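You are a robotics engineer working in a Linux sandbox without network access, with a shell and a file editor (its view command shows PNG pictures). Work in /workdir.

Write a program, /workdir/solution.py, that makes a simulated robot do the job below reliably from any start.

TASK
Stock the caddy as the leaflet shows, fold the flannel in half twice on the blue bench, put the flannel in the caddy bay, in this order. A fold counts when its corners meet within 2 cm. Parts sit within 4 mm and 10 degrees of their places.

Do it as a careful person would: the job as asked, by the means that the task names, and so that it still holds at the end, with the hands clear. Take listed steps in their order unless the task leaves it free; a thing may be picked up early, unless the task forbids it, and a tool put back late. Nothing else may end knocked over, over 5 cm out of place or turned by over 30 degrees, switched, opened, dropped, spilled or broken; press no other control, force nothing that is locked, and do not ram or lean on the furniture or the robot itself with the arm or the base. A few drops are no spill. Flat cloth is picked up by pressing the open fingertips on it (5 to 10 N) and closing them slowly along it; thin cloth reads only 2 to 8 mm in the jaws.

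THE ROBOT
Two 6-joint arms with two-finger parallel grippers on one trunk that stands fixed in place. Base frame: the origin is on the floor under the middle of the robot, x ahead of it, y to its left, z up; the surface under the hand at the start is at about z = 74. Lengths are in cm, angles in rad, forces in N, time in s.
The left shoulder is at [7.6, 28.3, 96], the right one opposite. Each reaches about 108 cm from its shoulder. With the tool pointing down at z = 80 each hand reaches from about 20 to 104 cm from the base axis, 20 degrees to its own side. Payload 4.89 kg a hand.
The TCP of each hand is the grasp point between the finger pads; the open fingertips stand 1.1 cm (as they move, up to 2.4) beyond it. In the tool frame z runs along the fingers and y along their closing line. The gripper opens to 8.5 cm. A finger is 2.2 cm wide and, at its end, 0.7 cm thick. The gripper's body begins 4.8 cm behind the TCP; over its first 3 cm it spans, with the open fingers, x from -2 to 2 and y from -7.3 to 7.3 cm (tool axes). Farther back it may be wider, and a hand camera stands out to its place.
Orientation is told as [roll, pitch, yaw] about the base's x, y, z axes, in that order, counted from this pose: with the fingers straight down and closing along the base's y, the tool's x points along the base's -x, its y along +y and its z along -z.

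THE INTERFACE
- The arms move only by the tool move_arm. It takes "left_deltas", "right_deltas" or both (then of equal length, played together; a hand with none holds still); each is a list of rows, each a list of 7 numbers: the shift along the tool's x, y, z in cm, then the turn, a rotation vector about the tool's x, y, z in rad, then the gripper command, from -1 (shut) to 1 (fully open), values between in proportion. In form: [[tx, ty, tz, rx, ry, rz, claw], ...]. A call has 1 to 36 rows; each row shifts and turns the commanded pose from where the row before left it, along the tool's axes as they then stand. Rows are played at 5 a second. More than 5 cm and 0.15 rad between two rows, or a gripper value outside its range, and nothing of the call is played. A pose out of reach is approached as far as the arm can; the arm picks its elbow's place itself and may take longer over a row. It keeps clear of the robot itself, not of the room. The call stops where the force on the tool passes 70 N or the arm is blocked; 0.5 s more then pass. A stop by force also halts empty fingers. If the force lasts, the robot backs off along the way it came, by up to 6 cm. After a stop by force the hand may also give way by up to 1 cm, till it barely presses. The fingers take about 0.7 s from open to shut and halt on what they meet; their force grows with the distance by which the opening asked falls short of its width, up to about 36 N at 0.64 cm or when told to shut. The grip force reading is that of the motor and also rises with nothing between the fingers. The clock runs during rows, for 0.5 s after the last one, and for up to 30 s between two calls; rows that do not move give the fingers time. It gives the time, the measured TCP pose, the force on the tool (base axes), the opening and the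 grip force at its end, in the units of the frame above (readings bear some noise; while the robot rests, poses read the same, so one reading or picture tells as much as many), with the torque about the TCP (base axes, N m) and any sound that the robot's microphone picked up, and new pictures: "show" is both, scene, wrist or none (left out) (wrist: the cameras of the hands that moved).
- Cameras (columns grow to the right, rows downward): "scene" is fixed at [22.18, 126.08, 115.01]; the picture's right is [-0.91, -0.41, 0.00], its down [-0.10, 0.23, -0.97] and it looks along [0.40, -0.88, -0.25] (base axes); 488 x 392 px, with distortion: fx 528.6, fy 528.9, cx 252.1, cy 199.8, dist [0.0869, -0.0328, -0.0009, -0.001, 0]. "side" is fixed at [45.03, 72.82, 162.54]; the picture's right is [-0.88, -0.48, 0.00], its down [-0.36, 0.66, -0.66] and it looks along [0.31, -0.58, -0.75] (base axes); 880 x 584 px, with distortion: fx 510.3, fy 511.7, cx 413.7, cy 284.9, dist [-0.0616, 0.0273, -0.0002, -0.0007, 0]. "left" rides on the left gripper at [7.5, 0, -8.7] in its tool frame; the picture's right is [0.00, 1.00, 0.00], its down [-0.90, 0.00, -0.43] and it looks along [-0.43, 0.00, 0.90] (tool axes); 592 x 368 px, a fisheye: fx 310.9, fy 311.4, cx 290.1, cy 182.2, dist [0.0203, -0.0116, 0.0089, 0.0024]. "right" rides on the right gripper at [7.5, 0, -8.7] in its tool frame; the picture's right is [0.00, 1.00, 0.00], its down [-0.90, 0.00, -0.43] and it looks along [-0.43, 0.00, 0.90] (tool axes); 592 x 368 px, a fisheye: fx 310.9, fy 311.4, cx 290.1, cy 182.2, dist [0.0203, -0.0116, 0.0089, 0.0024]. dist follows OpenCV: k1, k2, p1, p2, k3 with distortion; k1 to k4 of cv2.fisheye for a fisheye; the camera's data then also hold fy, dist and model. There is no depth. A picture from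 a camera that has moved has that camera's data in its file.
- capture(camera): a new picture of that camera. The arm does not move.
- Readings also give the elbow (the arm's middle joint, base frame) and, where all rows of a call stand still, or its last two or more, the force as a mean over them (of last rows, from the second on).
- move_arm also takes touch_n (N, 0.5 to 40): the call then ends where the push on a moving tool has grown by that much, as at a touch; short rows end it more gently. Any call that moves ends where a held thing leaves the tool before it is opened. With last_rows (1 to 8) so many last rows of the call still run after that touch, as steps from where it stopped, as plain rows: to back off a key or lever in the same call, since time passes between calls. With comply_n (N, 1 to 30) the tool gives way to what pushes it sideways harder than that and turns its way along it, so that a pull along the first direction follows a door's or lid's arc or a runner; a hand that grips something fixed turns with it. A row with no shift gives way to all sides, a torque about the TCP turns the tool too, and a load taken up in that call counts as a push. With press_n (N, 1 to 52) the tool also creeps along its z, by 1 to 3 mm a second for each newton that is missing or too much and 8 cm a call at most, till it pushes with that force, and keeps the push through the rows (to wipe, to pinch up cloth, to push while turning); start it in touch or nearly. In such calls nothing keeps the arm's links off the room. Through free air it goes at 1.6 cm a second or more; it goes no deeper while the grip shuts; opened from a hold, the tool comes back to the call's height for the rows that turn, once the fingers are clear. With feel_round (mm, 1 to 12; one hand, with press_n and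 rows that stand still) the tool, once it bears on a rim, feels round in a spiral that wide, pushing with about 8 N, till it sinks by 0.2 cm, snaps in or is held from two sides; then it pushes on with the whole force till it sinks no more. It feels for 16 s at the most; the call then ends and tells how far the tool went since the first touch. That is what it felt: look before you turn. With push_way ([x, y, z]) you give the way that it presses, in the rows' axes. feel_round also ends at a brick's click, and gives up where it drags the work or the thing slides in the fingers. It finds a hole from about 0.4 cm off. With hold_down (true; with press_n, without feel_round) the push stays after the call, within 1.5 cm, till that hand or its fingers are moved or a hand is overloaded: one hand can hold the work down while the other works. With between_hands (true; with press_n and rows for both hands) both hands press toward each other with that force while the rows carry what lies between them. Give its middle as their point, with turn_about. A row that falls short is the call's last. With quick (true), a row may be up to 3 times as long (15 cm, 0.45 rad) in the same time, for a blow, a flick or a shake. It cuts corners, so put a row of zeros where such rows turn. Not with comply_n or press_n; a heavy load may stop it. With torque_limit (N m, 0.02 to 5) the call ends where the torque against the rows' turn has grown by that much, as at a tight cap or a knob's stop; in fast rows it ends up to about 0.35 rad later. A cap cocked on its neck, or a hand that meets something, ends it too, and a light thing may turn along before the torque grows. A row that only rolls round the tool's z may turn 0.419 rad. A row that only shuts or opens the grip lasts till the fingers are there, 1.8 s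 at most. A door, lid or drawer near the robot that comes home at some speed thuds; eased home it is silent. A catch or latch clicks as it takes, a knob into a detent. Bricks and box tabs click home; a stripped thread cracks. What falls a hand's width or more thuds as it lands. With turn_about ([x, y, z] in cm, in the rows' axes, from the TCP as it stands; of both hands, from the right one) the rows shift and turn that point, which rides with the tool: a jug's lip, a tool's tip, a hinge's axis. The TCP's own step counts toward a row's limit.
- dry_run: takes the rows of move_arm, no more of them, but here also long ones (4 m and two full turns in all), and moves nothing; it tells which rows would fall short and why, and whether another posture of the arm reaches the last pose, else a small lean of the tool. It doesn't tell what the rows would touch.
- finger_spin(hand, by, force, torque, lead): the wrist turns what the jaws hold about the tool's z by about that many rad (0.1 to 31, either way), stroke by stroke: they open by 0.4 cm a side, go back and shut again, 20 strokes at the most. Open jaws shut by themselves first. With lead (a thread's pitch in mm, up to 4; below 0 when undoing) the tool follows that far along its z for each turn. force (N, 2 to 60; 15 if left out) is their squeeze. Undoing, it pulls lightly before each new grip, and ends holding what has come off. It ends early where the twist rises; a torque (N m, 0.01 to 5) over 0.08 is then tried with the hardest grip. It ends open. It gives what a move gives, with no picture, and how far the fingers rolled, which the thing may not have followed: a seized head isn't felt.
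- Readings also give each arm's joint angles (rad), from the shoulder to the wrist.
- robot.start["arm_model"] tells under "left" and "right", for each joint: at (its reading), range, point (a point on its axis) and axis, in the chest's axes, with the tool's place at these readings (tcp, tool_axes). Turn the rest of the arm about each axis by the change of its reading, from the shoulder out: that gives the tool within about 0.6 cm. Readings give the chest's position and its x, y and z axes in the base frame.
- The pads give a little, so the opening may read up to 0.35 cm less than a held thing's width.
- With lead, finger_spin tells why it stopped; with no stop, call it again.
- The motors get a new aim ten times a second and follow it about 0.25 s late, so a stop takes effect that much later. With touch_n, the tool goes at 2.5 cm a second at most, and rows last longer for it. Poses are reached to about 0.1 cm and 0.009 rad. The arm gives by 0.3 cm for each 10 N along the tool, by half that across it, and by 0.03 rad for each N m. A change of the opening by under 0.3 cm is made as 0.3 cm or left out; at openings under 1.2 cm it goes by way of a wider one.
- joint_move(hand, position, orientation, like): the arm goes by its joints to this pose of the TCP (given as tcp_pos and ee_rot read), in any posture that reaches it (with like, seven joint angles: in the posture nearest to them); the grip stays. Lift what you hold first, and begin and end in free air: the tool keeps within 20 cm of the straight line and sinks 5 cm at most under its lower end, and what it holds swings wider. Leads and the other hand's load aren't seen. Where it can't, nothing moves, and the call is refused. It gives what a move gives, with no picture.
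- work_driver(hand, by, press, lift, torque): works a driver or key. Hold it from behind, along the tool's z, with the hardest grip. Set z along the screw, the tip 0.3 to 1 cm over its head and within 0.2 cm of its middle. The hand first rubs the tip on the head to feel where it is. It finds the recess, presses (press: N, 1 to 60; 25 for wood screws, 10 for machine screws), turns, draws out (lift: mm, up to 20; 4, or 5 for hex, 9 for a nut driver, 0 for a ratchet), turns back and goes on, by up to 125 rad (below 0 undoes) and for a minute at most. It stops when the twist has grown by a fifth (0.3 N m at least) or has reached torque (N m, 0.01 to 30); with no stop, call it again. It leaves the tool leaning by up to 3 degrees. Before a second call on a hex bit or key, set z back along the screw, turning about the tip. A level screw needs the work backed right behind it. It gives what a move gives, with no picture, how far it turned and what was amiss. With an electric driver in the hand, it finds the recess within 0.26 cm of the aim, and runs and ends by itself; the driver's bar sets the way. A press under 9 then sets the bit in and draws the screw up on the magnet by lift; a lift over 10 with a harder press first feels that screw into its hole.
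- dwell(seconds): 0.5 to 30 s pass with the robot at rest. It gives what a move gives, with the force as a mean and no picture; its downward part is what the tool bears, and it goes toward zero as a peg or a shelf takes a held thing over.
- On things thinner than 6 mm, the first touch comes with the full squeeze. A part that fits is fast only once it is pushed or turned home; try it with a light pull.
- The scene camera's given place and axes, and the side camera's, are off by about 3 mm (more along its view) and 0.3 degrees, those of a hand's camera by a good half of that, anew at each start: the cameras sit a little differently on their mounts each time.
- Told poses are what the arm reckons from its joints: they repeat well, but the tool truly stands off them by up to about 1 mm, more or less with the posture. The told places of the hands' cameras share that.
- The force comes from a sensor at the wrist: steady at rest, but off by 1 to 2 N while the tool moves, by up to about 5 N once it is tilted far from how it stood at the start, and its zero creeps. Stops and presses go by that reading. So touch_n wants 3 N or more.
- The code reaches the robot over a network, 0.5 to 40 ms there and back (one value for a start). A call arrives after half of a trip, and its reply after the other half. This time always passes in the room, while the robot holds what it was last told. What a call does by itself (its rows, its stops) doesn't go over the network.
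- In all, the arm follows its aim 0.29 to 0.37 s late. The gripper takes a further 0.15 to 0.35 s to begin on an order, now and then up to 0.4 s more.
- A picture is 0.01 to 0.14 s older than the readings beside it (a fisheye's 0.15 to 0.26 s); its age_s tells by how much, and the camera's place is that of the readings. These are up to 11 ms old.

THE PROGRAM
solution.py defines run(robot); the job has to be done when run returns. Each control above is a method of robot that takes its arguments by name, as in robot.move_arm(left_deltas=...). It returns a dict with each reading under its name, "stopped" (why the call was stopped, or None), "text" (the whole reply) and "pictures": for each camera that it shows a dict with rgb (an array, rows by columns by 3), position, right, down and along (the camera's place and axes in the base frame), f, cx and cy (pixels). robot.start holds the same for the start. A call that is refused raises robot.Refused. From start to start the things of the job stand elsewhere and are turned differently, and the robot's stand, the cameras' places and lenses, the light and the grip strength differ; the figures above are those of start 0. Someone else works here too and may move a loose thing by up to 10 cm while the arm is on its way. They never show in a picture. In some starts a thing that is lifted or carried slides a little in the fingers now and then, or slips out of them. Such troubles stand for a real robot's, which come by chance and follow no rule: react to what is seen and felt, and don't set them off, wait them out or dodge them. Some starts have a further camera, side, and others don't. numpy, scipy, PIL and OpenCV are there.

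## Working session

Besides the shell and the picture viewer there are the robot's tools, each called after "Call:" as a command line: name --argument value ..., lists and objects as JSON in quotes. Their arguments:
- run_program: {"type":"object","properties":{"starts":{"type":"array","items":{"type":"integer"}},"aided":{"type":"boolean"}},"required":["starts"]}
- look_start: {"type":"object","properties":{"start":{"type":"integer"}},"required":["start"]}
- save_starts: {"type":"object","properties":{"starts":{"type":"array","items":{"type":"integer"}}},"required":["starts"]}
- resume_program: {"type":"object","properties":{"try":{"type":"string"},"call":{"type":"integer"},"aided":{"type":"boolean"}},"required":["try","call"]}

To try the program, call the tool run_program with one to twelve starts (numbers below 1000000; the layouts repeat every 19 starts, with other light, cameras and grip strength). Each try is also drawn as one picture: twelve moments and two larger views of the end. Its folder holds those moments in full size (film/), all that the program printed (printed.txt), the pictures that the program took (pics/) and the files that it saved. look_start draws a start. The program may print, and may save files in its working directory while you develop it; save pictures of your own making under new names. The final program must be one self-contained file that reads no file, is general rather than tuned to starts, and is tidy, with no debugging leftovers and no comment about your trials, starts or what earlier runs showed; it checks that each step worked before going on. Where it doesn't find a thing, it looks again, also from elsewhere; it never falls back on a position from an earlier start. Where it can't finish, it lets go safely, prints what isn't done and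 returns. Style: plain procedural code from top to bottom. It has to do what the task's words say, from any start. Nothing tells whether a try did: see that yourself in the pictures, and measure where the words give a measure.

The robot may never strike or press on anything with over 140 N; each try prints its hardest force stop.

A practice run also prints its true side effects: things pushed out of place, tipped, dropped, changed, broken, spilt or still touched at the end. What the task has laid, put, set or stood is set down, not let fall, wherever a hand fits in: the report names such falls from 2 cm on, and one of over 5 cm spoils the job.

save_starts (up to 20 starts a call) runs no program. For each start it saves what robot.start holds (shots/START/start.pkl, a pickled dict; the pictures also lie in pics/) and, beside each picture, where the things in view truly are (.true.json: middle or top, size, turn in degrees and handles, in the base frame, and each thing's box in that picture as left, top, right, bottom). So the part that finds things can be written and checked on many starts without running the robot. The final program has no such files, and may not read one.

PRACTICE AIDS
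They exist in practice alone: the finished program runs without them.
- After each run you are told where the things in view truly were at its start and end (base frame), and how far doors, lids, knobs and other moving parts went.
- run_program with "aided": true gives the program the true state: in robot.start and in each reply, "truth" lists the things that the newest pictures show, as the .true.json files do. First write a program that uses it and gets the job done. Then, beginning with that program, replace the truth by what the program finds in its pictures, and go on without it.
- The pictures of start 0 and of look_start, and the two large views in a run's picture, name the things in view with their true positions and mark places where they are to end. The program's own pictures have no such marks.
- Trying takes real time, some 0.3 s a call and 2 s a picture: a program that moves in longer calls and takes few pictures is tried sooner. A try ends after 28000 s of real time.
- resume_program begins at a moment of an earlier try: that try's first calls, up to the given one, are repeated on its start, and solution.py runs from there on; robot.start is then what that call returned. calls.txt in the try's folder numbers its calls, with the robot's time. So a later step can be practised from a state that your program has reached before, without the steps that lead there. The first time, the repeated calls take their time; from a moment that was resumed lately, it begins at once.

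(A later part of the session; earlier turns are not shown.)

```bash
cd /workdir && cat src/a_core.py
```

```text
"""Stock the shoe-shine caddy, spread and fold the flannel, and lay it in the caddy's bay.

Lengths are in cm, angles in rad, all in the base frame. Everything is found with the hand cameras.
"""
import math
import time, pickle  #DEV

import cv2
import numpy as np
from scipy import ndimage
from scipy.optimize import least_squares
from scipy.spatial.transform import Rotation

BENCH_Z = 74.0
UP = np.array([0.0, 0.0, 1.0])
DOWN = np.diag([-1.0, 1.0, -1.0])
HANDS = ("left", "right")
OTHER = {"left": "right", "right": "left"}
SIDE = {"left": 1.0, "right": -1.0}
CAMERA_AT = np.array([7.5, 0.0, -8.7])
OPEN = 8.5

state = {}
np.set_printoptions(precision=2, suppress=True, linewidth=200)  #DEV
def log(*a):  #DEV
    if 'logf' in state: print(f"[{state['reply']['time']:.0f}|{state['calls']}|{time.time()-state['t0']:.0f}]", *a, file=state['logf'], flush=True)  #DEV
def ft(tag, snap=False):  #DEV
    if snap:  #DEV
        r = state["robot"].capture(camera="scene"); state["calls"] += 1  #DEV
        if r.get("truth"): state["T"].update({t["name"]: t for t in r["truth"]})  #DEV
    f = state["T"].get("flannel")  #DEV
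    if f and "own_corners" in f: c = np.array(f["own_corners"]); log("FT", tag, c.tolist(), "open", f["lies_open"], "top", f["top_z"], "sides", np.linalg.norm(c - np.roll(c, 1, 0), axis=1).round(1), np.linalg.norm(c[:2] - c[2:], axis=1).round(1)); return c  #DEV


def keep(tag):  #DEV
    pickle.dump({k: v for k, v in state.items() if k not in ("robot", "logf", "reply", "pose", "t0")}, open(f"s{state['calls']:04d}.pkl", "wb")); log("KEEP", tag, state["calls"])  #DEV
def restore(robot, path):  #DEV
    begin(robot); state.update(pickle.load(open("/workdir/runs/" + path, "rb"))); note(robot.start); state["calls"] -= 1  #DEV
class Trouble(Exception):
    """A step did not work out."""


# ---------------------------------------------------------------- geometry

def unit(v):
    return np.asarray(v, float) / (np.linalg.norm(v) + 1e-12)


def heading(angle):
    return np.array([math.cos(angle), math.sin(angle)])


def bearing(v):
    return math.atan2(v[1], v[0])


def across(v):
    return np.array([-v[1], v[0]])


def wrap(angle, period=2 * math.pi):
    return (angle + period / 2) % period - period / 2


def at_height(xy, z):
    return np.array([xy[0], xy[1], z], float)


def spin(rotvec):
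    return Rotation.from_rotvec(rotvec).as_matrix()


def angle_between(a, b):
    return Rotation.from_matrix(a.T @ b).magnitude()


def tool_axes(yaw=0.0, lean=(0.0, 0.0)):
    """Fingers down, turned by yaw, then their tips swung toward `lean` by its length."""
    return spin([lean[1], -lean[0], 0.0]) @ spin(yaw * UP) @ DOWN


def yaw_and_lean(axes):
    lean = unit(axes[:2, 2]) * math.acos(np.clip(-axes[2, 2], -1, 1))
    return bearing((spin([-lean[1], lean[0], 0.0]) @ axes @ DOWN)[:, 0]), lean


def tip_length(width):
    """How far the fingertips stand beyond the TCP at this opening."""
    return math.sqrt(5.73 ** 2 - (width / 2 - 0.54) ** 2) - 3.27


def shoulder(hand):
    return np.array([6.0, 42.0 * SIDE[hand], 96.0])


def spare_reach(hand, position, axes):
    """Length left in the arm at this pose; negative where the pose cannot be taken."""
    wrist = position - 24.2 * axes[:, 2] - shoulder(hand)
    distance = np.hypot(*wrist[:2])
    if distance < 30:
        return -1.0
    plane = bearing(wrist) + SIDE[hand] * math.asin(13.4 / distance)
    normal = at_height(across(heading(plane)), 0)
    link = np.cross(axes[:, 2], normal)
    if np.linalg.norm(link) < 0.35 or abs(wrap(yaw_and_lean(axes)[0] - plane)) > 2.8:
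        return -1.0
    return 81.7 - np.linalg.norm(wrist - (wrist @ normal) * normal - 10.0 * unit(link))


def outward(hand, xy):
    return unit(np.asarray(xy)[:2] - shoulder(hand)[:2])


# ---------------------------------------------------------------- moving the arms

def note(reply):
    state["reply"] = reply
    state["calls"] += 1  #DEV
    if reply.get("truth"): state["T"].update({t["name"]: t for t in reply["truth"]})  #DEV
    for hand in HANDS:
        axes = Rotation.from_euler("xyz", reply[hand + "_ee_rot"]).as_matrix() @ DOWN
        state["pose"][hand] = (np.array(reply[hand + "_tcp_pos"], float), axes)
    return reply


def begin(robot):
    state.update(robot=robot, pose={}, mount={hand: np.zeros(6) for hand in HANDS})
    state.update(calls=-1, T={}, t0=time.time(), logf=open("log.txt", "w"), shots=0)  #DEV
    note(robot.start)
    state["asked"] = {hand: min(opening(hand), OPEN) for hand in HANDS}


def place_of(hand):
    return state["pose"][hand][0]


def axes_of(hand):
    return state["pose"][hand][1]


def opening(hand):
    return state["reply"][hand + "_width"]


def play(tracks, **options):
    """Plays lists of (position, axes, opening), one entry a row. Tells whether nothing stopped them."""
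    count = max(len(track) for track in tracks.values())
    tracks = {hand: track + track[-1:] * (count - len(track)) for hand, track in tracks.items()}
    before = dict(state["pose"])
    for first in range(0, count, 36):
        deltas = {}
        for hand, track in tracks.items():
            rows = []
            for position, axes, width in track[first:first + 36]:
                last_position, last_axes = before[hand]
                turn = Rotation.from_matrix(last_axes.T @ axes).as_rotvec()
                row = [*last_axes.T @ (position - last_position), *turn, np.clip(2 * width / OPEN - 1, -1, 1)]
                rows.append([float(value) for value in row])
                before[hand] = (position, axes)
                state["asked"][hand] = width
            deltas[hand + "_deltas"] = rows
        reply = note(state["robot"].move_arm(**deltas, show="none", **options))
        for h in tracks: log("   mv", h, place_of(h), "err", place_of(h) - before[h][0], f"{angle_between(axes_of(h), before[h][1]):.3f}", "ypl", np.r_[yaw_and_lean(axes_of(h))], "F", reply[h + "_contact_force"], "M", np.round(100 * axes_of(h).T @ reply[h + "_moment"], 1), "w", opening(h), reply[h + "_grip_force"], (reply["stopped"] or "")[:110], options or "", [v for k, v in reply.items() if "sound" in k or "heard" in k] or "")  #DEV
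        if not reply["stopped"] and max(np.linalg.norm(place_of(hand) - before[hand][0]) for hand in tracks) > 1.5: log("TEXT", reply["text"][:600].replace("\n", " "))  #DEV
        if reply["stopped"] or max(np.linalg.norm(place_of(hand) - before[hand][0]) for hand in tracks) > 2.0:
            return False
    return True


def travel(ways, step=4.0, rest=0, **options):
    """Takes the hands together through lists of (position, axes, opening); None keeps a value."""
    now = {hand: (*state["pose"][hand], state["asked"][hand]) for hand in ways}
    tracks = {hand: [] for hand in ways}
    for index in range(max(len(way) for way in ways.values())):
        goals, count = {}, 1
        for hand, way in ways.items():
            wish = (*way[min(index, len(way) - 1)], None, None, None)
            goals[hand] = [old if new is None else new for old, new in zip(now[hand], wish)]
            turn = np.r_[yaw_and_lean(goals[hand][1])] - np.r_[yaw_and_lean(now[hand][1])]
            count = max(count, math.ceil(np.linalg.norm(goals[hand][0] - now[hand][0]) / step),
                        math.ceil((abs(turn[0]) + np.linalg.norm(turn[1:])) / 0.14))
        for hand in ways:
            start, end = (np.r_[(pose[0], *yaw_and_lean(pose[1]))] for pose in (now[hand], goals[hand]))
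            for mix in np.linspace(start, end, count + 1)[1:]:
                tracks[hand].append((mix[:3], tool_axes(mix[3], mix[4:]), goals[hand][2]))
        now = goals
    return play({hand: track + track[-1:] * rest for hand, track in tracks.items()}, **options)


def move(hand, position=None, axes=None, width=None, **options):
    return travel({hand: [(position, axes, width)]}, **options)


def settle(hand, position, axes):
    """Trims away what is left of the pose error."""
    for _ in range(4):
        tip_error = place_of(hand) - position + 5 * (axes_of(hand) - axes)[:, 2]
        if np.linalg.norm(tip_error) < 0.04 and angle_between(axes_of(hand), axes) < 0.006:
            break
        move(hand, position, axes, rest=1)


def route(hand, position, axes, height, width=None):
    """Way points that go up to `height`, across and down again."""
    start = place_of(hand)
    way = [(at_height(start, height),)] if start[2] < height - 0.5 else []
    way.append((at_height(position, max(height, position[2])), axes, width))
    return way + ([(position,)] if position[2] < height else [])


def park(*hands):
    rests = {hand: np.array([46.0, 50.0 * SIDE[hand], 104.0]) for hand in hands}
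    ways = {hand: route(hand, rest, tool_axes(), BENCH_Z + 14) for hand, rest in rests.items() if np.linalg.norm(place_of(hand) - rest) > 1}
    if ways:
        travel(ways, step=4.8)


# ---------------------------------------------------------------- pictures

def mounted(view, mount):
    """The camera's place and axes, corrected for how it sits on the hand."""
    position, axes = view["told"]
    return {**view, "position": position + axes @ mount[:3], "axes": axes @ spin(mount[3:])}


def project(view, points):
    local = (np.asarray(points, float) - view["position"]) @ view["axes"]
    radius = np.hypot(local[..., 0], local[..., 1]) + 1e-9
    angle = np.arctan2(radius, local[..., 2])
    bent = angle * np.polyval([*view["dist"][::-1], 1.0], angle ** 2)
    return view["centre"] + view["focal"] * local[..., :2] * (bent / radius)[..., None]


def rays(view, pixels):
    flat = (np.asarray(pixels, float) - view["centre"]) / view["focal"]
    bent = np.linalg.norm(flat, axis=-1) + 1e-9
    angle = bent
    for _ in range(5):
        angle = bent / np.polyval([*view["dist"][::-1], 1.0], angle ** 2)
    local = np.concatenate([flat * (np.sin(angle) / bent)[..., None], np.cos(angle)[..., None]], -1)
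    return local @ view["axes"].T


def on_level(view, pixels, z):
    ray = rays(view, pixels)
    return view["position"] + ray * ((z - view["position"][2]) / np.minimum(ray[..., 2], -1e-3))[..., None]


def sample(image, pixels, outside=0.0):
    return ndimage.map_coordinates(np.asarray(image, np.float32), [pixels[..., 1], pixels[..., 0]], order=1, cval=outside)


def box_points(xs, ys, zs):
    return np.array([[x, y, z] for x in xs for y in ys for z in zs], float)


def hull_mask(view, clouds, margin=0):
    mask = np.zeros(view["rgb"].shape[:2], np.uint8)
    for cloud in clouds:
        cv2.fillConvexPoly(mask, cv2.convexHull(np.round(project(view, cloud)).astype(np.int32)), 1)
    return cv2.dilate(mask, disc(margin)) > 0


def disc(radius):
    return cv2.getStructuringElement(cv2.MORPH_ELLIPSE, (2 * int(radius) + 1,) * 2)


def finger_clouds(position, axes, width):
    """Convex point sets that cover the fingers and their links."""
    half, tip, clouds = width / 2, tip_length(width), []
    for side in (-1, 1):
        end = box_points((-1.1, 1.1), (side * half, side * (half + 0.75)), (tip,))
        root = box_points((-1.1, 1.1), (side * half, side * (half + 1.3)), (tip - 3.8,))
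        knuckle = box_points((-1.9, 1.9), (side * (half + 0.1), side * (half + 3.3)), (tip - 3.9,))
        base = box_points((-2.0, 2.0), (side * 0.5, side * 7.0), (-4.8, -7.0))
        clouds += [np.vstack([end, root]), np.vstack([knuckle, base])]
    return [position + cloud @ axes.T for cloud in clouds]


def make_view(picture, hand, pose, width):
    """A picture with its camera, and with its colours taken relative to the bench's blue."""
    axes = np.array([picture["right"], picture["down"], picture["along"]], float).T
    view = mounted({"rgb": np.asarray(picture["rgb"]), "told": (np.array(picture["position"], float), axes),
                    "centre": np.array([picture["cx"], picture["cy"]]), "dist": list(picture["dist"]),
                    "focal": np.array([picture["f"], picture["fy"]]), "pose": pose}, state["mount"][hand])
    colour = cv2.GaussianBlur(view["rgb"].astype(np.float32), (0, 0), 0.8) + 1
    blue = (colour[..., 2] > 1.3 * colour[..., 0]) & (colour[..., 2] > 1.1 * colour[..., 1]) & (colour[..., 2] > 40)
    if blue.mean() > 0.04 or ("blue", hand) not in state:
        state["blue", hand] = np.median(colour[blue], 0) if blue.any() else np.array([70.0, 87.0, 107.0])
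    colour /= state["blue", hand]
    logs = np.log(colour)
    view.update(colour=colour, red=logs[..., 0] - logs[..., 1], blue=logs[..., 2] - logs[..., 1], light=logs[..., 1])
    view["seen"] = ~hull_mask(view, finger_clouds(*pose, width), 7)
    view["bench"] = (np.abs(view["red"] - view["blue"]) < 0.2) & (np.abs(view["blue"]) < 0.14) & view["seen"]
    return view


def look(hand):
    reply = state["robot"].capture(camera=hand)
    picture = reply["pictures"][hand]
    state["calls"] += 1; state["shots"] += 1  #DEV
    if reply.get("truth"): state["T"].update({t["name"]: t for t in reply["truth"]})  #DEV
    pickle.dump((picture, hand, state["pose"][hand], opening(hand), state["mount"][hand], reply.get("truth")), open(f"v{state['calls']:04d}.pkl", "wb"))  #DEV
    log("   look", hand)  #DEV
    return make_view(picture, hand, state["pose"][hand], opening(hand))


def camera_pose(camera, yaw=0.0, lean=(0.0, 0.0)):
    axes = tool_axes(yaw, lean)
    return np.asarray(camera, float) - axes @ CAMERA_AT, axes


# ---------------------------------------------------------------- maps of the bench

CELL = 0.25
MAP_ORIGIN = np.array([40.0, -80.0])
MAP_XY = MAP_ORIGIN + CELL * np.stack(np.mgrid[:380, :640], -1)


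def to_map(view, image, z=BENCH_Z):
    points = np.concatenate([MAP_XY, np.full(MAP_XY.shape[:2] + (1,), z)], -1)
    return sample(image, project(view, points))


def map_value(grid, xy, outside=0.0):
    return sample(grid, ((np.asarray(xy)[..., :2] - MAP_ORIGIN) / CELL)[..., ::-1], outside)


def largest(mask):
    labels, count = ndimage.label(mask)
    return labels == 1 + np.argmax(np.bincount(labels.ravel())[1:]) if count else np.zeros_like(mask, bool)


def filled_hull(mask):
    hull = np.zeros(mask.shape, np.uint8)
    if mask.any():
        cv2.fillConvexPoly(hull, cv2.convexHull(np.argwhere(mask)[:, ::-1].astype(np.int32)), 1)
    return hull > 0


def bare_bench(views):
    """Map of where some picture shows the bare blue top."""
    bare = np.any([to_map(view, view["bench"]) > 0.5 for view in views], 0).astype(np.uint8)
    return cv2.morphologyEx(cv2.morphologyEx(bare, cv2.MORPH_CLOSE, disc(1)), cv2.MORPH_OPEN, disc(2)) > 0


def depth_inside(mask):
    return ndimage.distance_transform_edt(mask) * CELL
```

```bash
cd /workdir && cat src/e_flannel.py src/f_spread.py src/g_fold.py dev/e17.py
```

```text
# ---------------------------------------------------------------- seeing the flannel

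SHEET = 30.0
STRIDE = 0.1


def flannel_mask(view):
    """The flannel's pixels. Its sheen is as pale as the caddy's wood, so before the caddy only full orange counts."""
    warm = view["colour"][..., 0] - view["colour"][..., 2]
    level = np.maximum(cv2.dilate(warm, disc(4)), 0.5 * np.exp(view["light"]))
    solid = (warm > 0.45 * level) | (view["red"] - view["blue"] > 0.9)
    orange = cv2.morphologyEx(coloured(view, "flannel").astype(np.uint8), cv2.MORPH_OPEN, disc(2)) > 0
    caddy = hull_mask(view, caddy_clouds(), 4)
    pale = cv2.morphologyEx(((view["red"] > 0.4) & (view["blue"] < -0.25) & ~caddy).astype(np.uint8), cv2.MORPH_OPEN, disc(2))
    labels, count = ndimage.label(solid & (cv2.dilate(pale | orange, disc(5)) > 0) & view["seen"])
    votes = np.bincount(labels[orange & (view["red"] > 0.62)], minlength=count + 1) * (np.arange(count + 1) > 0)
    return ndimage.binary_fill_holes(labels == votes.argmax()) & (votes.max() > 60)


def flannel_outline(views):
    """Evenly spaced points round the flannel, anticlockwise, and whether bare bench is seen beside each."""
    masks = [flannel_mask(view) for view in views]
    spots = np.vstack([on_level(view, np.argwhere(mask)[::9, ::-1], BENCH_Z) for view, mask in zip(views, masks)])
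    if len(spots) < 30:
        raise Trouble("the flannel is not in sight")
    origin = np.median(spots, 0) - [35.0, 35.0, -0.1]
    cells = origin + STRIDE * np.stack([*np.mgrid[:700, :700], np.zeros((700, 700))], -1)
    cloth, bare = False, False
    for view, mask in zip(views, masks):
        pixels = project(view, cells)
        share = sample(cv2.GaussianBlur(mask.astype(np.float32), (0, 0), 0.7), pixels)
        blue = cv2.dilate(((view["red"] - view["blue"] < 0.25) & (view["light"] > -0.9) & view["seen"]).astype(np.uint8), disc(3))
        clear = cv2.erode(view["seen"].astype(np.uint8), disc(4), borderValue=0)
        cloth, bare = cloth | (share > 0.5), bare | ((share <= 0.5) & (sample(blue & clear, pixels) > 0.5))
    sheet = largest((cv2.morphologyEx(cloth.astype(np.uint8), cv2.MORPH_CLOSE, disc(10)) > 0) & ~bare).astype(np.uint8)
    if sheet.sum() * STRIDE ** 2 < 10:
        raise Trouble("the flannel is not in sight")
    border = max(cv2.findContours(sheet, cv2.RETR_EXTERNAL, cv2.CHAIN_APPROX_NONE)[0], key=len)[:, 0]
    if cv2.contourArea(border, True) > 0:
        border = border[::-1]
    real = sample(cv2.dilate(bare.astype(np.uint8), disc(2)), border)
    points = origin[:2] + STRIDE * ndimage.gaussian_filter1d(border[:, ::-1].astype(float), 1.5, axis=0, mode="wrap")
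    run = np.r_[0, np.cumsum(np.linalg.norm(np.diff(points, axis=0), axis=1))]
    even = np.arange(0, run[-1], STRIDE)
    return np.stack([np.interp(even, run, axis) for axis in points.T], 1), np.interp(even, run, real) > 0.99


def fit_line(points):
    """A point on the line, its direction from the first point to the last, and the scatter about it."""
    middle = points.mean(0)
    _, sizes, directions = np.linalg.svd(points - middle, full_matrices=False)
    return middle, directions[0] * np.sign(directions[0] @ (points[-1] - points[0])), sizes[1] / math.sqrt(len(points))


def straight_run(points, real, index, way, skip):
    """The line that the outline follows from `skip` points past the index on, and for how long."""
    cells = (index + way * np.arange(skip, 300)) % len(points)
    line, length = fit_line(points[cells[:20]]), 20
    for end in range(25, len(cells), 5):
        longer = fit_line(points[cells[:end]])
        stray = abs((points[cells[end]] - longer[0]) @ across(longer[1]))
        if longer[2] > 0.06 + 0.0012 * end or stray > 0.25 + 0.003 * end or not real[cells[end]]:
            break
        line, length = longer if end <= 70 else line, end
    return (*line, (skip + length) * STRIDE, real[cells[:20]].mean())


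def corner_at(points, real, index, skip):
    """The corner that two straight runs make round this point, or None."""
    first, out, rough, length, seen = straight_run(points, real, index, 1, skip)
    second, home, other_rough, other_length, other_seen = straight_run(points, real, index, -1, skip)
    angle = wrap(bearing(home) - bearing(out))
    if not 0.6 < angle < 2.3 or min(seen, other_seen) < 0.7 or not real[index]:
        return None
    apex = first + out * np.linalg.solve(np.array([out, -home]).T, second - first)[0]
    inward = unit(out + home)
    blunt = ((points[(index + np.arange(-20, 21)) % len(points)] - apex) @ inward).min()
    score = (0.1 * min(length, 8) + 0.1 * min(other_length, 8) - 2.0 * abs(angle - math.pi / 2)
             - 0.6 * abs(blunt - 0.25) - 3.0 * (rough + other_rough) - 0.01 * (skip - 8))
    return {"apex": apex, "tip": apex + (blunt - 0.2) * inward, "inward": inward, "arms": (out, home),
            "lengths": (length, other_length), "angle": angle, "blunt": blunt, "score": score}


def find_corners(points, real):
    """Places where the outline looks like a corner of the sheet, the likeliest first."""
    back, ahead = points - np.roll(points, 25, 0), np.roll(points, -25, 0) - points
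    turn = wrap(np.arctan2(ahead[:, 1], ahead[:, 0]) - np.arctan2(back[:, 1], back[:, 0]))
    corners = []
    for index in np.nonzero((turn == ndimage.maximum_filter1d(turn, 41, mode="wrap")) & (turn > 0.7))[0]:
        fits = [corner for corner in (corner_at(points, real, index, skip) for skip in (8, 22)) if corner]
        corners += sorted(fits, key=lambda corner: -corner["score"])[:1]
    return sorted(corners, key=lambda corner: -corner["score"])


def edge_spot(points, index):
    """A place on the outline and the way into the cloth there."""
    along = points[(index + 10) % len(points)] - points[index - 10]
    return {"tip": points[index], "inward": across(unit(along))}


def note_room(views):
    """Keeps a map of how far each place is from the things on the bench and from its edge."""
    cloth = np.any([to_map(view, flannel_mask(view)) > 0.5 for view in views], 0)
    free = bare_bench(views) | (cv2.dilate(cloth.astype(np.uint8), disc(2)) > 0)
    sightings = np.sum([to_map(view, cv2.erode(view["seen"].astype(np.uint8), disc(3), borderValue=0)) > 0.5 for view in views], 0)
    state["free"] = free | (state.get("free", sightings == 0) & (sightings < 2))
    taken = cv2.morphologyEx((state["top"] & ~state["free"]).astype(np.uint8), cv2.MORPH_OPEN, disc(5)) > 0
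    taken |= caddy_map(0.0)
    state["room"] = depth_inside(~taken) - depth_inside(taken)
    state["inside"] = depth_inside(state["top"]) - depth_inside(~state["top"])


def watching_pose(hand, xy, distance):
    """A pose that has this place in the middle of the picture's free part."""
    for lean in np.arange(0.0, 1.0, 0.05):
        axes = tool_axes(0.0, lean * outward(hand, xy))
        position = at_height(xy, BENCH_Z) - distance * axes @ unit([-0.23, 0.0, 1.0]) - axes @ CAMERA_AT
        if spare_reach(hand, position, axes) > 1.5:
            return position, axes
    raise Trouble("a place on the bench is out of reach")


def overview():
    """The flannel's outline as both hands see it from above."""
    for _ in range(3):
        xy = state["flannel"]
        goals = {hand: watching_pose(hand, [xy[0], np.clip(xy[1] + 11 * SIDE[hand], *sorted((-10 * SIDE[hand], 50 * SIDE[hand])))], 45.0)
                 for hand in HANDS}
        travel({hand: [(*goals[hand], OPEN)] for hand in HANDS}, step=4.8, rest=2)
        views = [look(hand) for hand in HANDS]
        try:
            points, real = flannel_outline(views)
        except Trouble:
            views = survey()
            points, real = flannel_outline(views)
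        state["flannel"] = (points.min(0) + points.max(0)) / 2
        if np.linalg.norm(state["flannel"] - xy) < 7:
            break
    note_room(views)
    ft("overview")  #DEV
    return points, real
# ---------------------------------------------------------------- handling the flannel

TIP = 2.4
NIP = 3.4
INSET = 3.2
HANG = 33.0
AHEAD = np.array([1.0, 0.0])
LEFT = np.array([0.0, 1.0])


def tip_of(hand):
    return place_of(hand) + TIP * axes_of(hand)[:, 2]


def yaw_of(hand):
    return yaw_and_lean(axes_of(hand))[0]


def holds(hand):
    return state["asked"][hand] == 0 and opening(hand) > 0.045


def tip_pose(hand, xy, height, yaw, tilt=(0.0, 0.0)):
    """The pose that has the fingertips there, tilted as asked, and leaning outward no more than the arm needs."""
    away = outward(hand, xy)
    for short in range(30):
        for lean in np.arange(0.0, 1.2, 0.02):
            if np.linalg.norm(tilt + lean * away) > min(0.62 + 0.03 * height, 1.1):
                break
            axes = tool_axes(yaw, tilt + lean * away)
            position = at_height(xy[:2] - short * away, BENCH_Z + height) - TIP * axes[:, 2]
            if spare_reach(hand, position, axes) > 1.5:
                return position, axes
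    raise Trouble("the flannel is out of reach")


def carry(ways, step=2.5, rest=1):
    """Takes the fingertips through lists of (xy, height over the bench, yaw, tilt), and checks that the flannel came along."""
    arrived = travel({hand: [tip_pose(hand, *point) for point in way] for hand, way in ways.items()}, step=step, rest=rest)
    if not all(holds(hand) for hand in ways):
        raise Trouble("the flannel slipped out of the fingers")
    if not arrived:
        raise Trouble("an arm was stopped while it carried the flannel")


def pinch_pose(hand, xy, closing, yaw_wish=0.0, turns=(0.0,)):
    """The pose with both fingertips on the bench round this place, closing that way but for one of the turns, or None."""
    best = (math.inf, None)
    for turn in turns:
        for flip in (-math.pi / 2, math.pi / 2):
            yaw = wrap(bearing(closing) + flip + turn)
            along = heading(yaw) * np.sign(heading(yaw) @ outward(hand, xy))
            for lean in np.arange(0.0, 0.51, 0.05):
                axes = tool_axes(yaw, lean * along)
                position = at_height(xy, BENCH_Z) - TIP * axes[:, 2]
                if abs(yaw) < 2.7 and spare_reach(hand, position + 4 * UP, axes) > 0.7:
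                    cost = abs(turn) + 2 * lean + 0.1 * abs(yaw - yaw_wish)
                    if cost < best[0]:
                        best = (cost, (position, axes))
                    break
    return best[1]


def pinch(poses, width=NIP, press=8.0):
    """Presses the open fingertips on the cloth and closes them slowly. Gives the hands that caught none of it."""
    travel({hand: [(*tip_pose(hand, position + TIP * axes[:, 2], 9.0, *yaw_and_lean(axes)), width), (position + 3.0 * UP, axes)]
            for hand, (position, axes) in poses.items()}, step=3.5, rest=1)
    for hand, (position, axes) in poses.items():
        move(hand, position - 0.6 * UP, axes, step=0.3, touch_n=3.0)
    hs = {h: round(place_of(h)[2] - poses[h][0][2], 2) for h in poses}  #DEV
    widths = [width, width, *np.arange(width, 0.8, -0.35), 0.0, 0.0]
    play({hand: [(*state["pose"][hand], opened) for opened in widths] for hand in poses}, press_n=press)
    for h in poses: log("PINCH", h, tip_of(h)[:2], width, "h", hs[h], "w", opening(h), state["reply"][h + "_grip_force"], "ypl", np.r_[yaw_and_lean(axes_of(h))])  #DEV
    return [hand for hand in poses if not holds(hand)]


def take(poses, width=NIP, press=8.0):
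    """Pinches the flannel with each of these hands, a second time wider and harder where the first catches nothing."""
    missed = pinch(poses, width, press)
    if missed:
        travel({hand: [(place_of(hand) + 1.5 * UP,), (None, None, width)] for hand in missed}, step=1.5)
        missed = pinch({hand: poses[hand] for hand in missed}, width + 1.0, press + 4.0)
    if missed:
        raise Trouble("the fingers did not catch the flannel")


def release(*hands):
    """Opens the fingers and draws them back off the cloth."""
    travel({hand: [(None, None, 1.2), (place_of(hand) + 0.4 * UP, None, 2.8)] for hand in hands}, rest=3)
    travel({hand: [(place_of(hand) - 3.0 * axes_of(hand)[:, 2] + UP,), (*tip_pose(hand, tip_of(hand), 13.0, yaw_of(hand)), OPEN)]
            for hand in hands}, step=1.8)


def best_place(footprint, sweep, reached):
    """Where a footprint lies clear and on the bench, with a clear sweep, and each hand reaches its point of it."""
    places = MAP_XY[::4, ::4].reshape(-1, 2)
    places = places[map_value(state["inside"], places, -9.0) > 0]
    room = map_value(state["room"], places[:, None] + np.vstack([footprint, sweep]), 9.0).min(1)
    inside = map_value(state["inside"], places[:, None] + footprint, -9.0).min(1)
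    far = np.max([np.linalg.norm(places + offset - shoulder(hand)[:2], axis=1) for hand, offset in reached], 0)
    score = np.minimum(room, 5.0) + 2 * np.minimum(inside, 3.0) - 0.02 * far - 0.2 * np.maximum(far - 88, 0) - 2 * np.maximum(far - 101, 0)
    log("place", places[score.argmax()], "room %.1f inside %.1f far %.0f" % (room[score.argmax()], inside[score.argmax()], far[score.argmax()]))  #DEV
    return places[score.argmax()]


def strip(way, runs, half_widths):
    """Points that cover a shape which lies along `way` and has these half widths."""
    return np.array([run * way + side * across(way) for run in np.linspace(runs[0], runs[-1], 2 + int((runs[-1] - runs[0]) / 2))
                     for side in np.linspace(-1, 1, 11) * np.interp(run, runs, half_widths)])


def lay_down(ends, yaws, way, length, floor=0.0, spare=5.0, tilt=0.55):
    """Drags the cloth that hangs `length` below the fingertips onto the bench along `way`, and lets go at `ends`."""
    def ways(*points):
        return {hand: [(end - run * way, floor + height, yaws[hand], -lean * way) for run, height, lean in points] for hand, end in ends.items()}

    carry(ways((length + spare + 1.5, length + 2.0, 0.0)), step=3.0, rest=4)
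    ft("hang", True)  #DEV
    carry(ways((0.55 * length + 0.8 * spare, 0.55 * length, tilt / 3), (0.6 * spare, 2.2, tilt), (0.0, 1.2, tilt)), step=0.8 + length / 22)
    ft("laid", True)  #DEV
    release(*ends)


def span_held():
    return np.linalg.norm(tip_of("left") - tip_of("right"))


def lift_pair(length):
    """Lifts the flannel with both hands, brings them side by side and pulls it taut. Gives the span and the hands' yaws."""
    gap = (tip_of("left") - tip_of("right"))[:2]
    middle, span, turn = tip_of("right")[:2] + gap / 2, np.linalg.norm(gap), wrap(math.pi / 2 - bearing(gap))
    yaws = {hand: np.clip(yaw_of(hand) + turn, -2.5, 2.5) for hand in HANDS}
    over, height = state["lane"], length + 3.0

    def pair(xy, rise, share, apart):
        return {hand: (xy + SIDE[hand] * apart / 2 * heading(bearing(gap) + share * turn), rise, yaw_of(hand) + share * (yaws[hand] - yaw_of(hand)))
                for hand in HANDS}

    stages = [pair(middle, 5.0, 0.0, span - 0.5)] + [pair(middle + share * (over - middle), height * (0.5 + share / 2), share, span - 0.5)
                                                      for share in ((0.0, 0.5, 1.0) if length < 20 else (0.25, 0.5, 0.75, 1.0))]
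    carry({hand: [stage[hand] for stage in stages] for hand in HANDS}, step=2.8)
    travel({hand: [tip_pose(hand, over + SIDE[hand] * 22.0 * LEFT, height, yaws[hand])] for hand in HANDS}, step=0.25, touch_n=3.0)
    log("SPAN", round(span, 1), "->", round(span_held(), 1), "w", [opening(h) for h in HANDS], np.array(list(yaws.values())))  #DEV
    return span_held() - 0.8, yaws


def lower_flannel():
    """After a mishap: lays down what the hands still hold and takes them up."""
    holding = [hand for hand in HANDS if holds(hand)]
    empty = [hand for hand in HANDS if hand not in holding]
    if empty:
        travel({hand: [(None, None, max(state["asked"][hand], 3.0))] for hand in empty}, rest=2)
        travel({hand: [(*tip_pose(hand, tip_of(hand), max(tip_of(hand)[2] - BENCH_Z, 12.0), yaw_of(hand)), OPEN)] for hand in empty}, step=2.0)
        park(*empty)
    if holding and tip_of(holding[0])[2] > BENCH_Z + 4:
        state["flannel"] = state["lane"]
        apart = min(span_held(), 26.0) / 2 * (len(holding) - 1)
        travel({hand: [tip_pose(hand, state["lane"] + [run, apart * SIDE[hand]], height, yaw_of(hand))
                       for run, height in ((-8.0, HANG), (8.0, 3.0))] for hand in holding}, step=2.5)
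    if holding:
        release(*holding)


# ---------------------------------------------------------------- folding the flannel

def fit_box(points):
    """The rectangle that the outline follows: its middle, the way of its sides that lie nearest to y, its sizes across and along that."""
    (x, y), _, degrees = cv2.minAreaRect(points.astype(np.float32))
    along = heading(math.pi / 2 + wrap(math.radians(degrees), math.pi / 2))
    frame = np.array([-across(along), along])
    local = (points - [x, y]) @ frame.T
    half = np.abs(local).max(0)
    sides = np.array([[np.median(local[(sign * local[:, axis] > half[axis] / 2) & (np.abs(local[:, 1 - axis]) < 0.7 * half[1 - axis]), axis])
                       for sign in (-1, 1)] for axis in (0, 1)])
    return np.array([x, y]) + sides.mean(1) @ frame, along, sides[:, 1] - sides[:, 0]


def check_fold(size):
    """Looks whether the flannel lies as a neat rectangle of this size, and gives that."""
    points, _ = overview()
    middle, along, sizes = fit_box(points)
    corners = middle + box_points(*[(-side / 2, side / 2) for side in sizes], (0,))[:, :2] @ np.array([-across(along), along])
    gaps = [np.linalg.norm(points - corner, axis=1).min() for corner in corners]
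    log("BOX", middle, along, sizes, np.array(gaps))  #DEV
    if (np.abs(sizes - size).max() > 1.8 or max(gaps) > 2.5) and not state.get("lenient"):
        raise Trouble("the fold is not neat")
    return middle, along, sizes


def first_fold(spots, way, depth, width):
    """Lifts the sheet at two spots of its middle line, so that its halves hang together, and lays it down like that."""
    take({hand: pinch_pose(hand, spots[hand], way, -SIDE[hand] * math.pi / 2) for hand in HANDS})
    length = depth / 2 - 1.2
    span, yaws = lift_pair(length)
    footprint = strip(AHEAD, (-2.0, length + 1.0), (width / 2, width / 2))
    end = best_place(footprint, footprint + 5.0 * AHEAD, [(hand, (length + 8.0) * AHEAD + SIDE[hand] * span / 2 * LEFT) for hand in HANDS])
    state["flannel"] = end + length / 2 * AHEAD
    lay_down({hand: end + SIDE[hand] * span / 2 * LEFT for hand in HANDS}, yaws, -AHEAD, length)
    return check_fold((depth / 2, width))


def second_fold(middle, along, sizes):
    """Lifts both layers at their middle, and lays the two halves down together."""
    park("left")
    take({"right": pinch_pose("right", middle, along)}, 6.0, 4.0)
    ft("pinched", True)  #DEV
    length = sizes[1] / 2 - 2.0
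    footprint = strip(LEFT, (-8.0, length + 1.0), (9.0, 9.0))
    end = best_place(footprint, footprint + 5.0 * LEFT, [("right", (length + 7.0) * LEFT), ("left", np.zeros(2))])
    state["flannel"] = end + length / 2 * LEFT
    carry({"right": [(middle, length + 4.0, yaw_of("right"))]}, step=1.5)
    lay_down({"right": end}, {"right": 0.0}, -LEFT, length + 1.0, spare=7.0)
    return check_fold((sizes[0], sizes[1] / 2))


def put_in_bay(middle, along, sizes):
    """Takes the folded flannel by its last fold, which holds all its layers, and lays it in the middle of the bay."""
    park("left")
    crease = middle - along * sizes[1] / 2
    position, axes = pinch_pose("right", crease + 1.3 * along, along)
    axes = spin(-0.08 * at_height(-across(along), 0.0)) @ axes
    take({"right": (at_height(crease + 1.3 * along, BENCH_Z) - TIP * axes[:, 2], axes)}, 4.2)
    look("right"); ft("pinched")  #DEV
    length = sizes[1] - 1.0
    bay, way = from_caddy(state["caddy"], BAY_MIDDLE)[:2], -across(heading(state["caddy"][2]))
    carry({"right": [(crease + 4.0 * along, 5.0, yaw_of("right")), (crease + 7.0 * along, length + 7.0, yaw_of("right"))]}, step=1.5)
    ft("lifted", True)  #DEV
    carry({"right": [(bay - way * (length / 2 + 3.5), length + 7.0, state["caddy"][2])]}, step=2.5)
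    lay_down({"right": bay + way * (length / 2 - 0.5)}, {"right": state["caddy"][2]}, way, length, floor=0.7, spare=3.0, tilt=0.4)
    view_from_above("right", bay, 22.0)
    ft("END")  #DEV


def run(robot):
    restore(robot, "017_start0/s0324.pkl"); state["lenient"] = True
    try:
        box = second_fold(*state["box"]); state["box"] = box; keep("fold2")
        put_in_bay(*box)
    except Trouble as t:
        log("END", t); ft("trouble", True); look("right")
```

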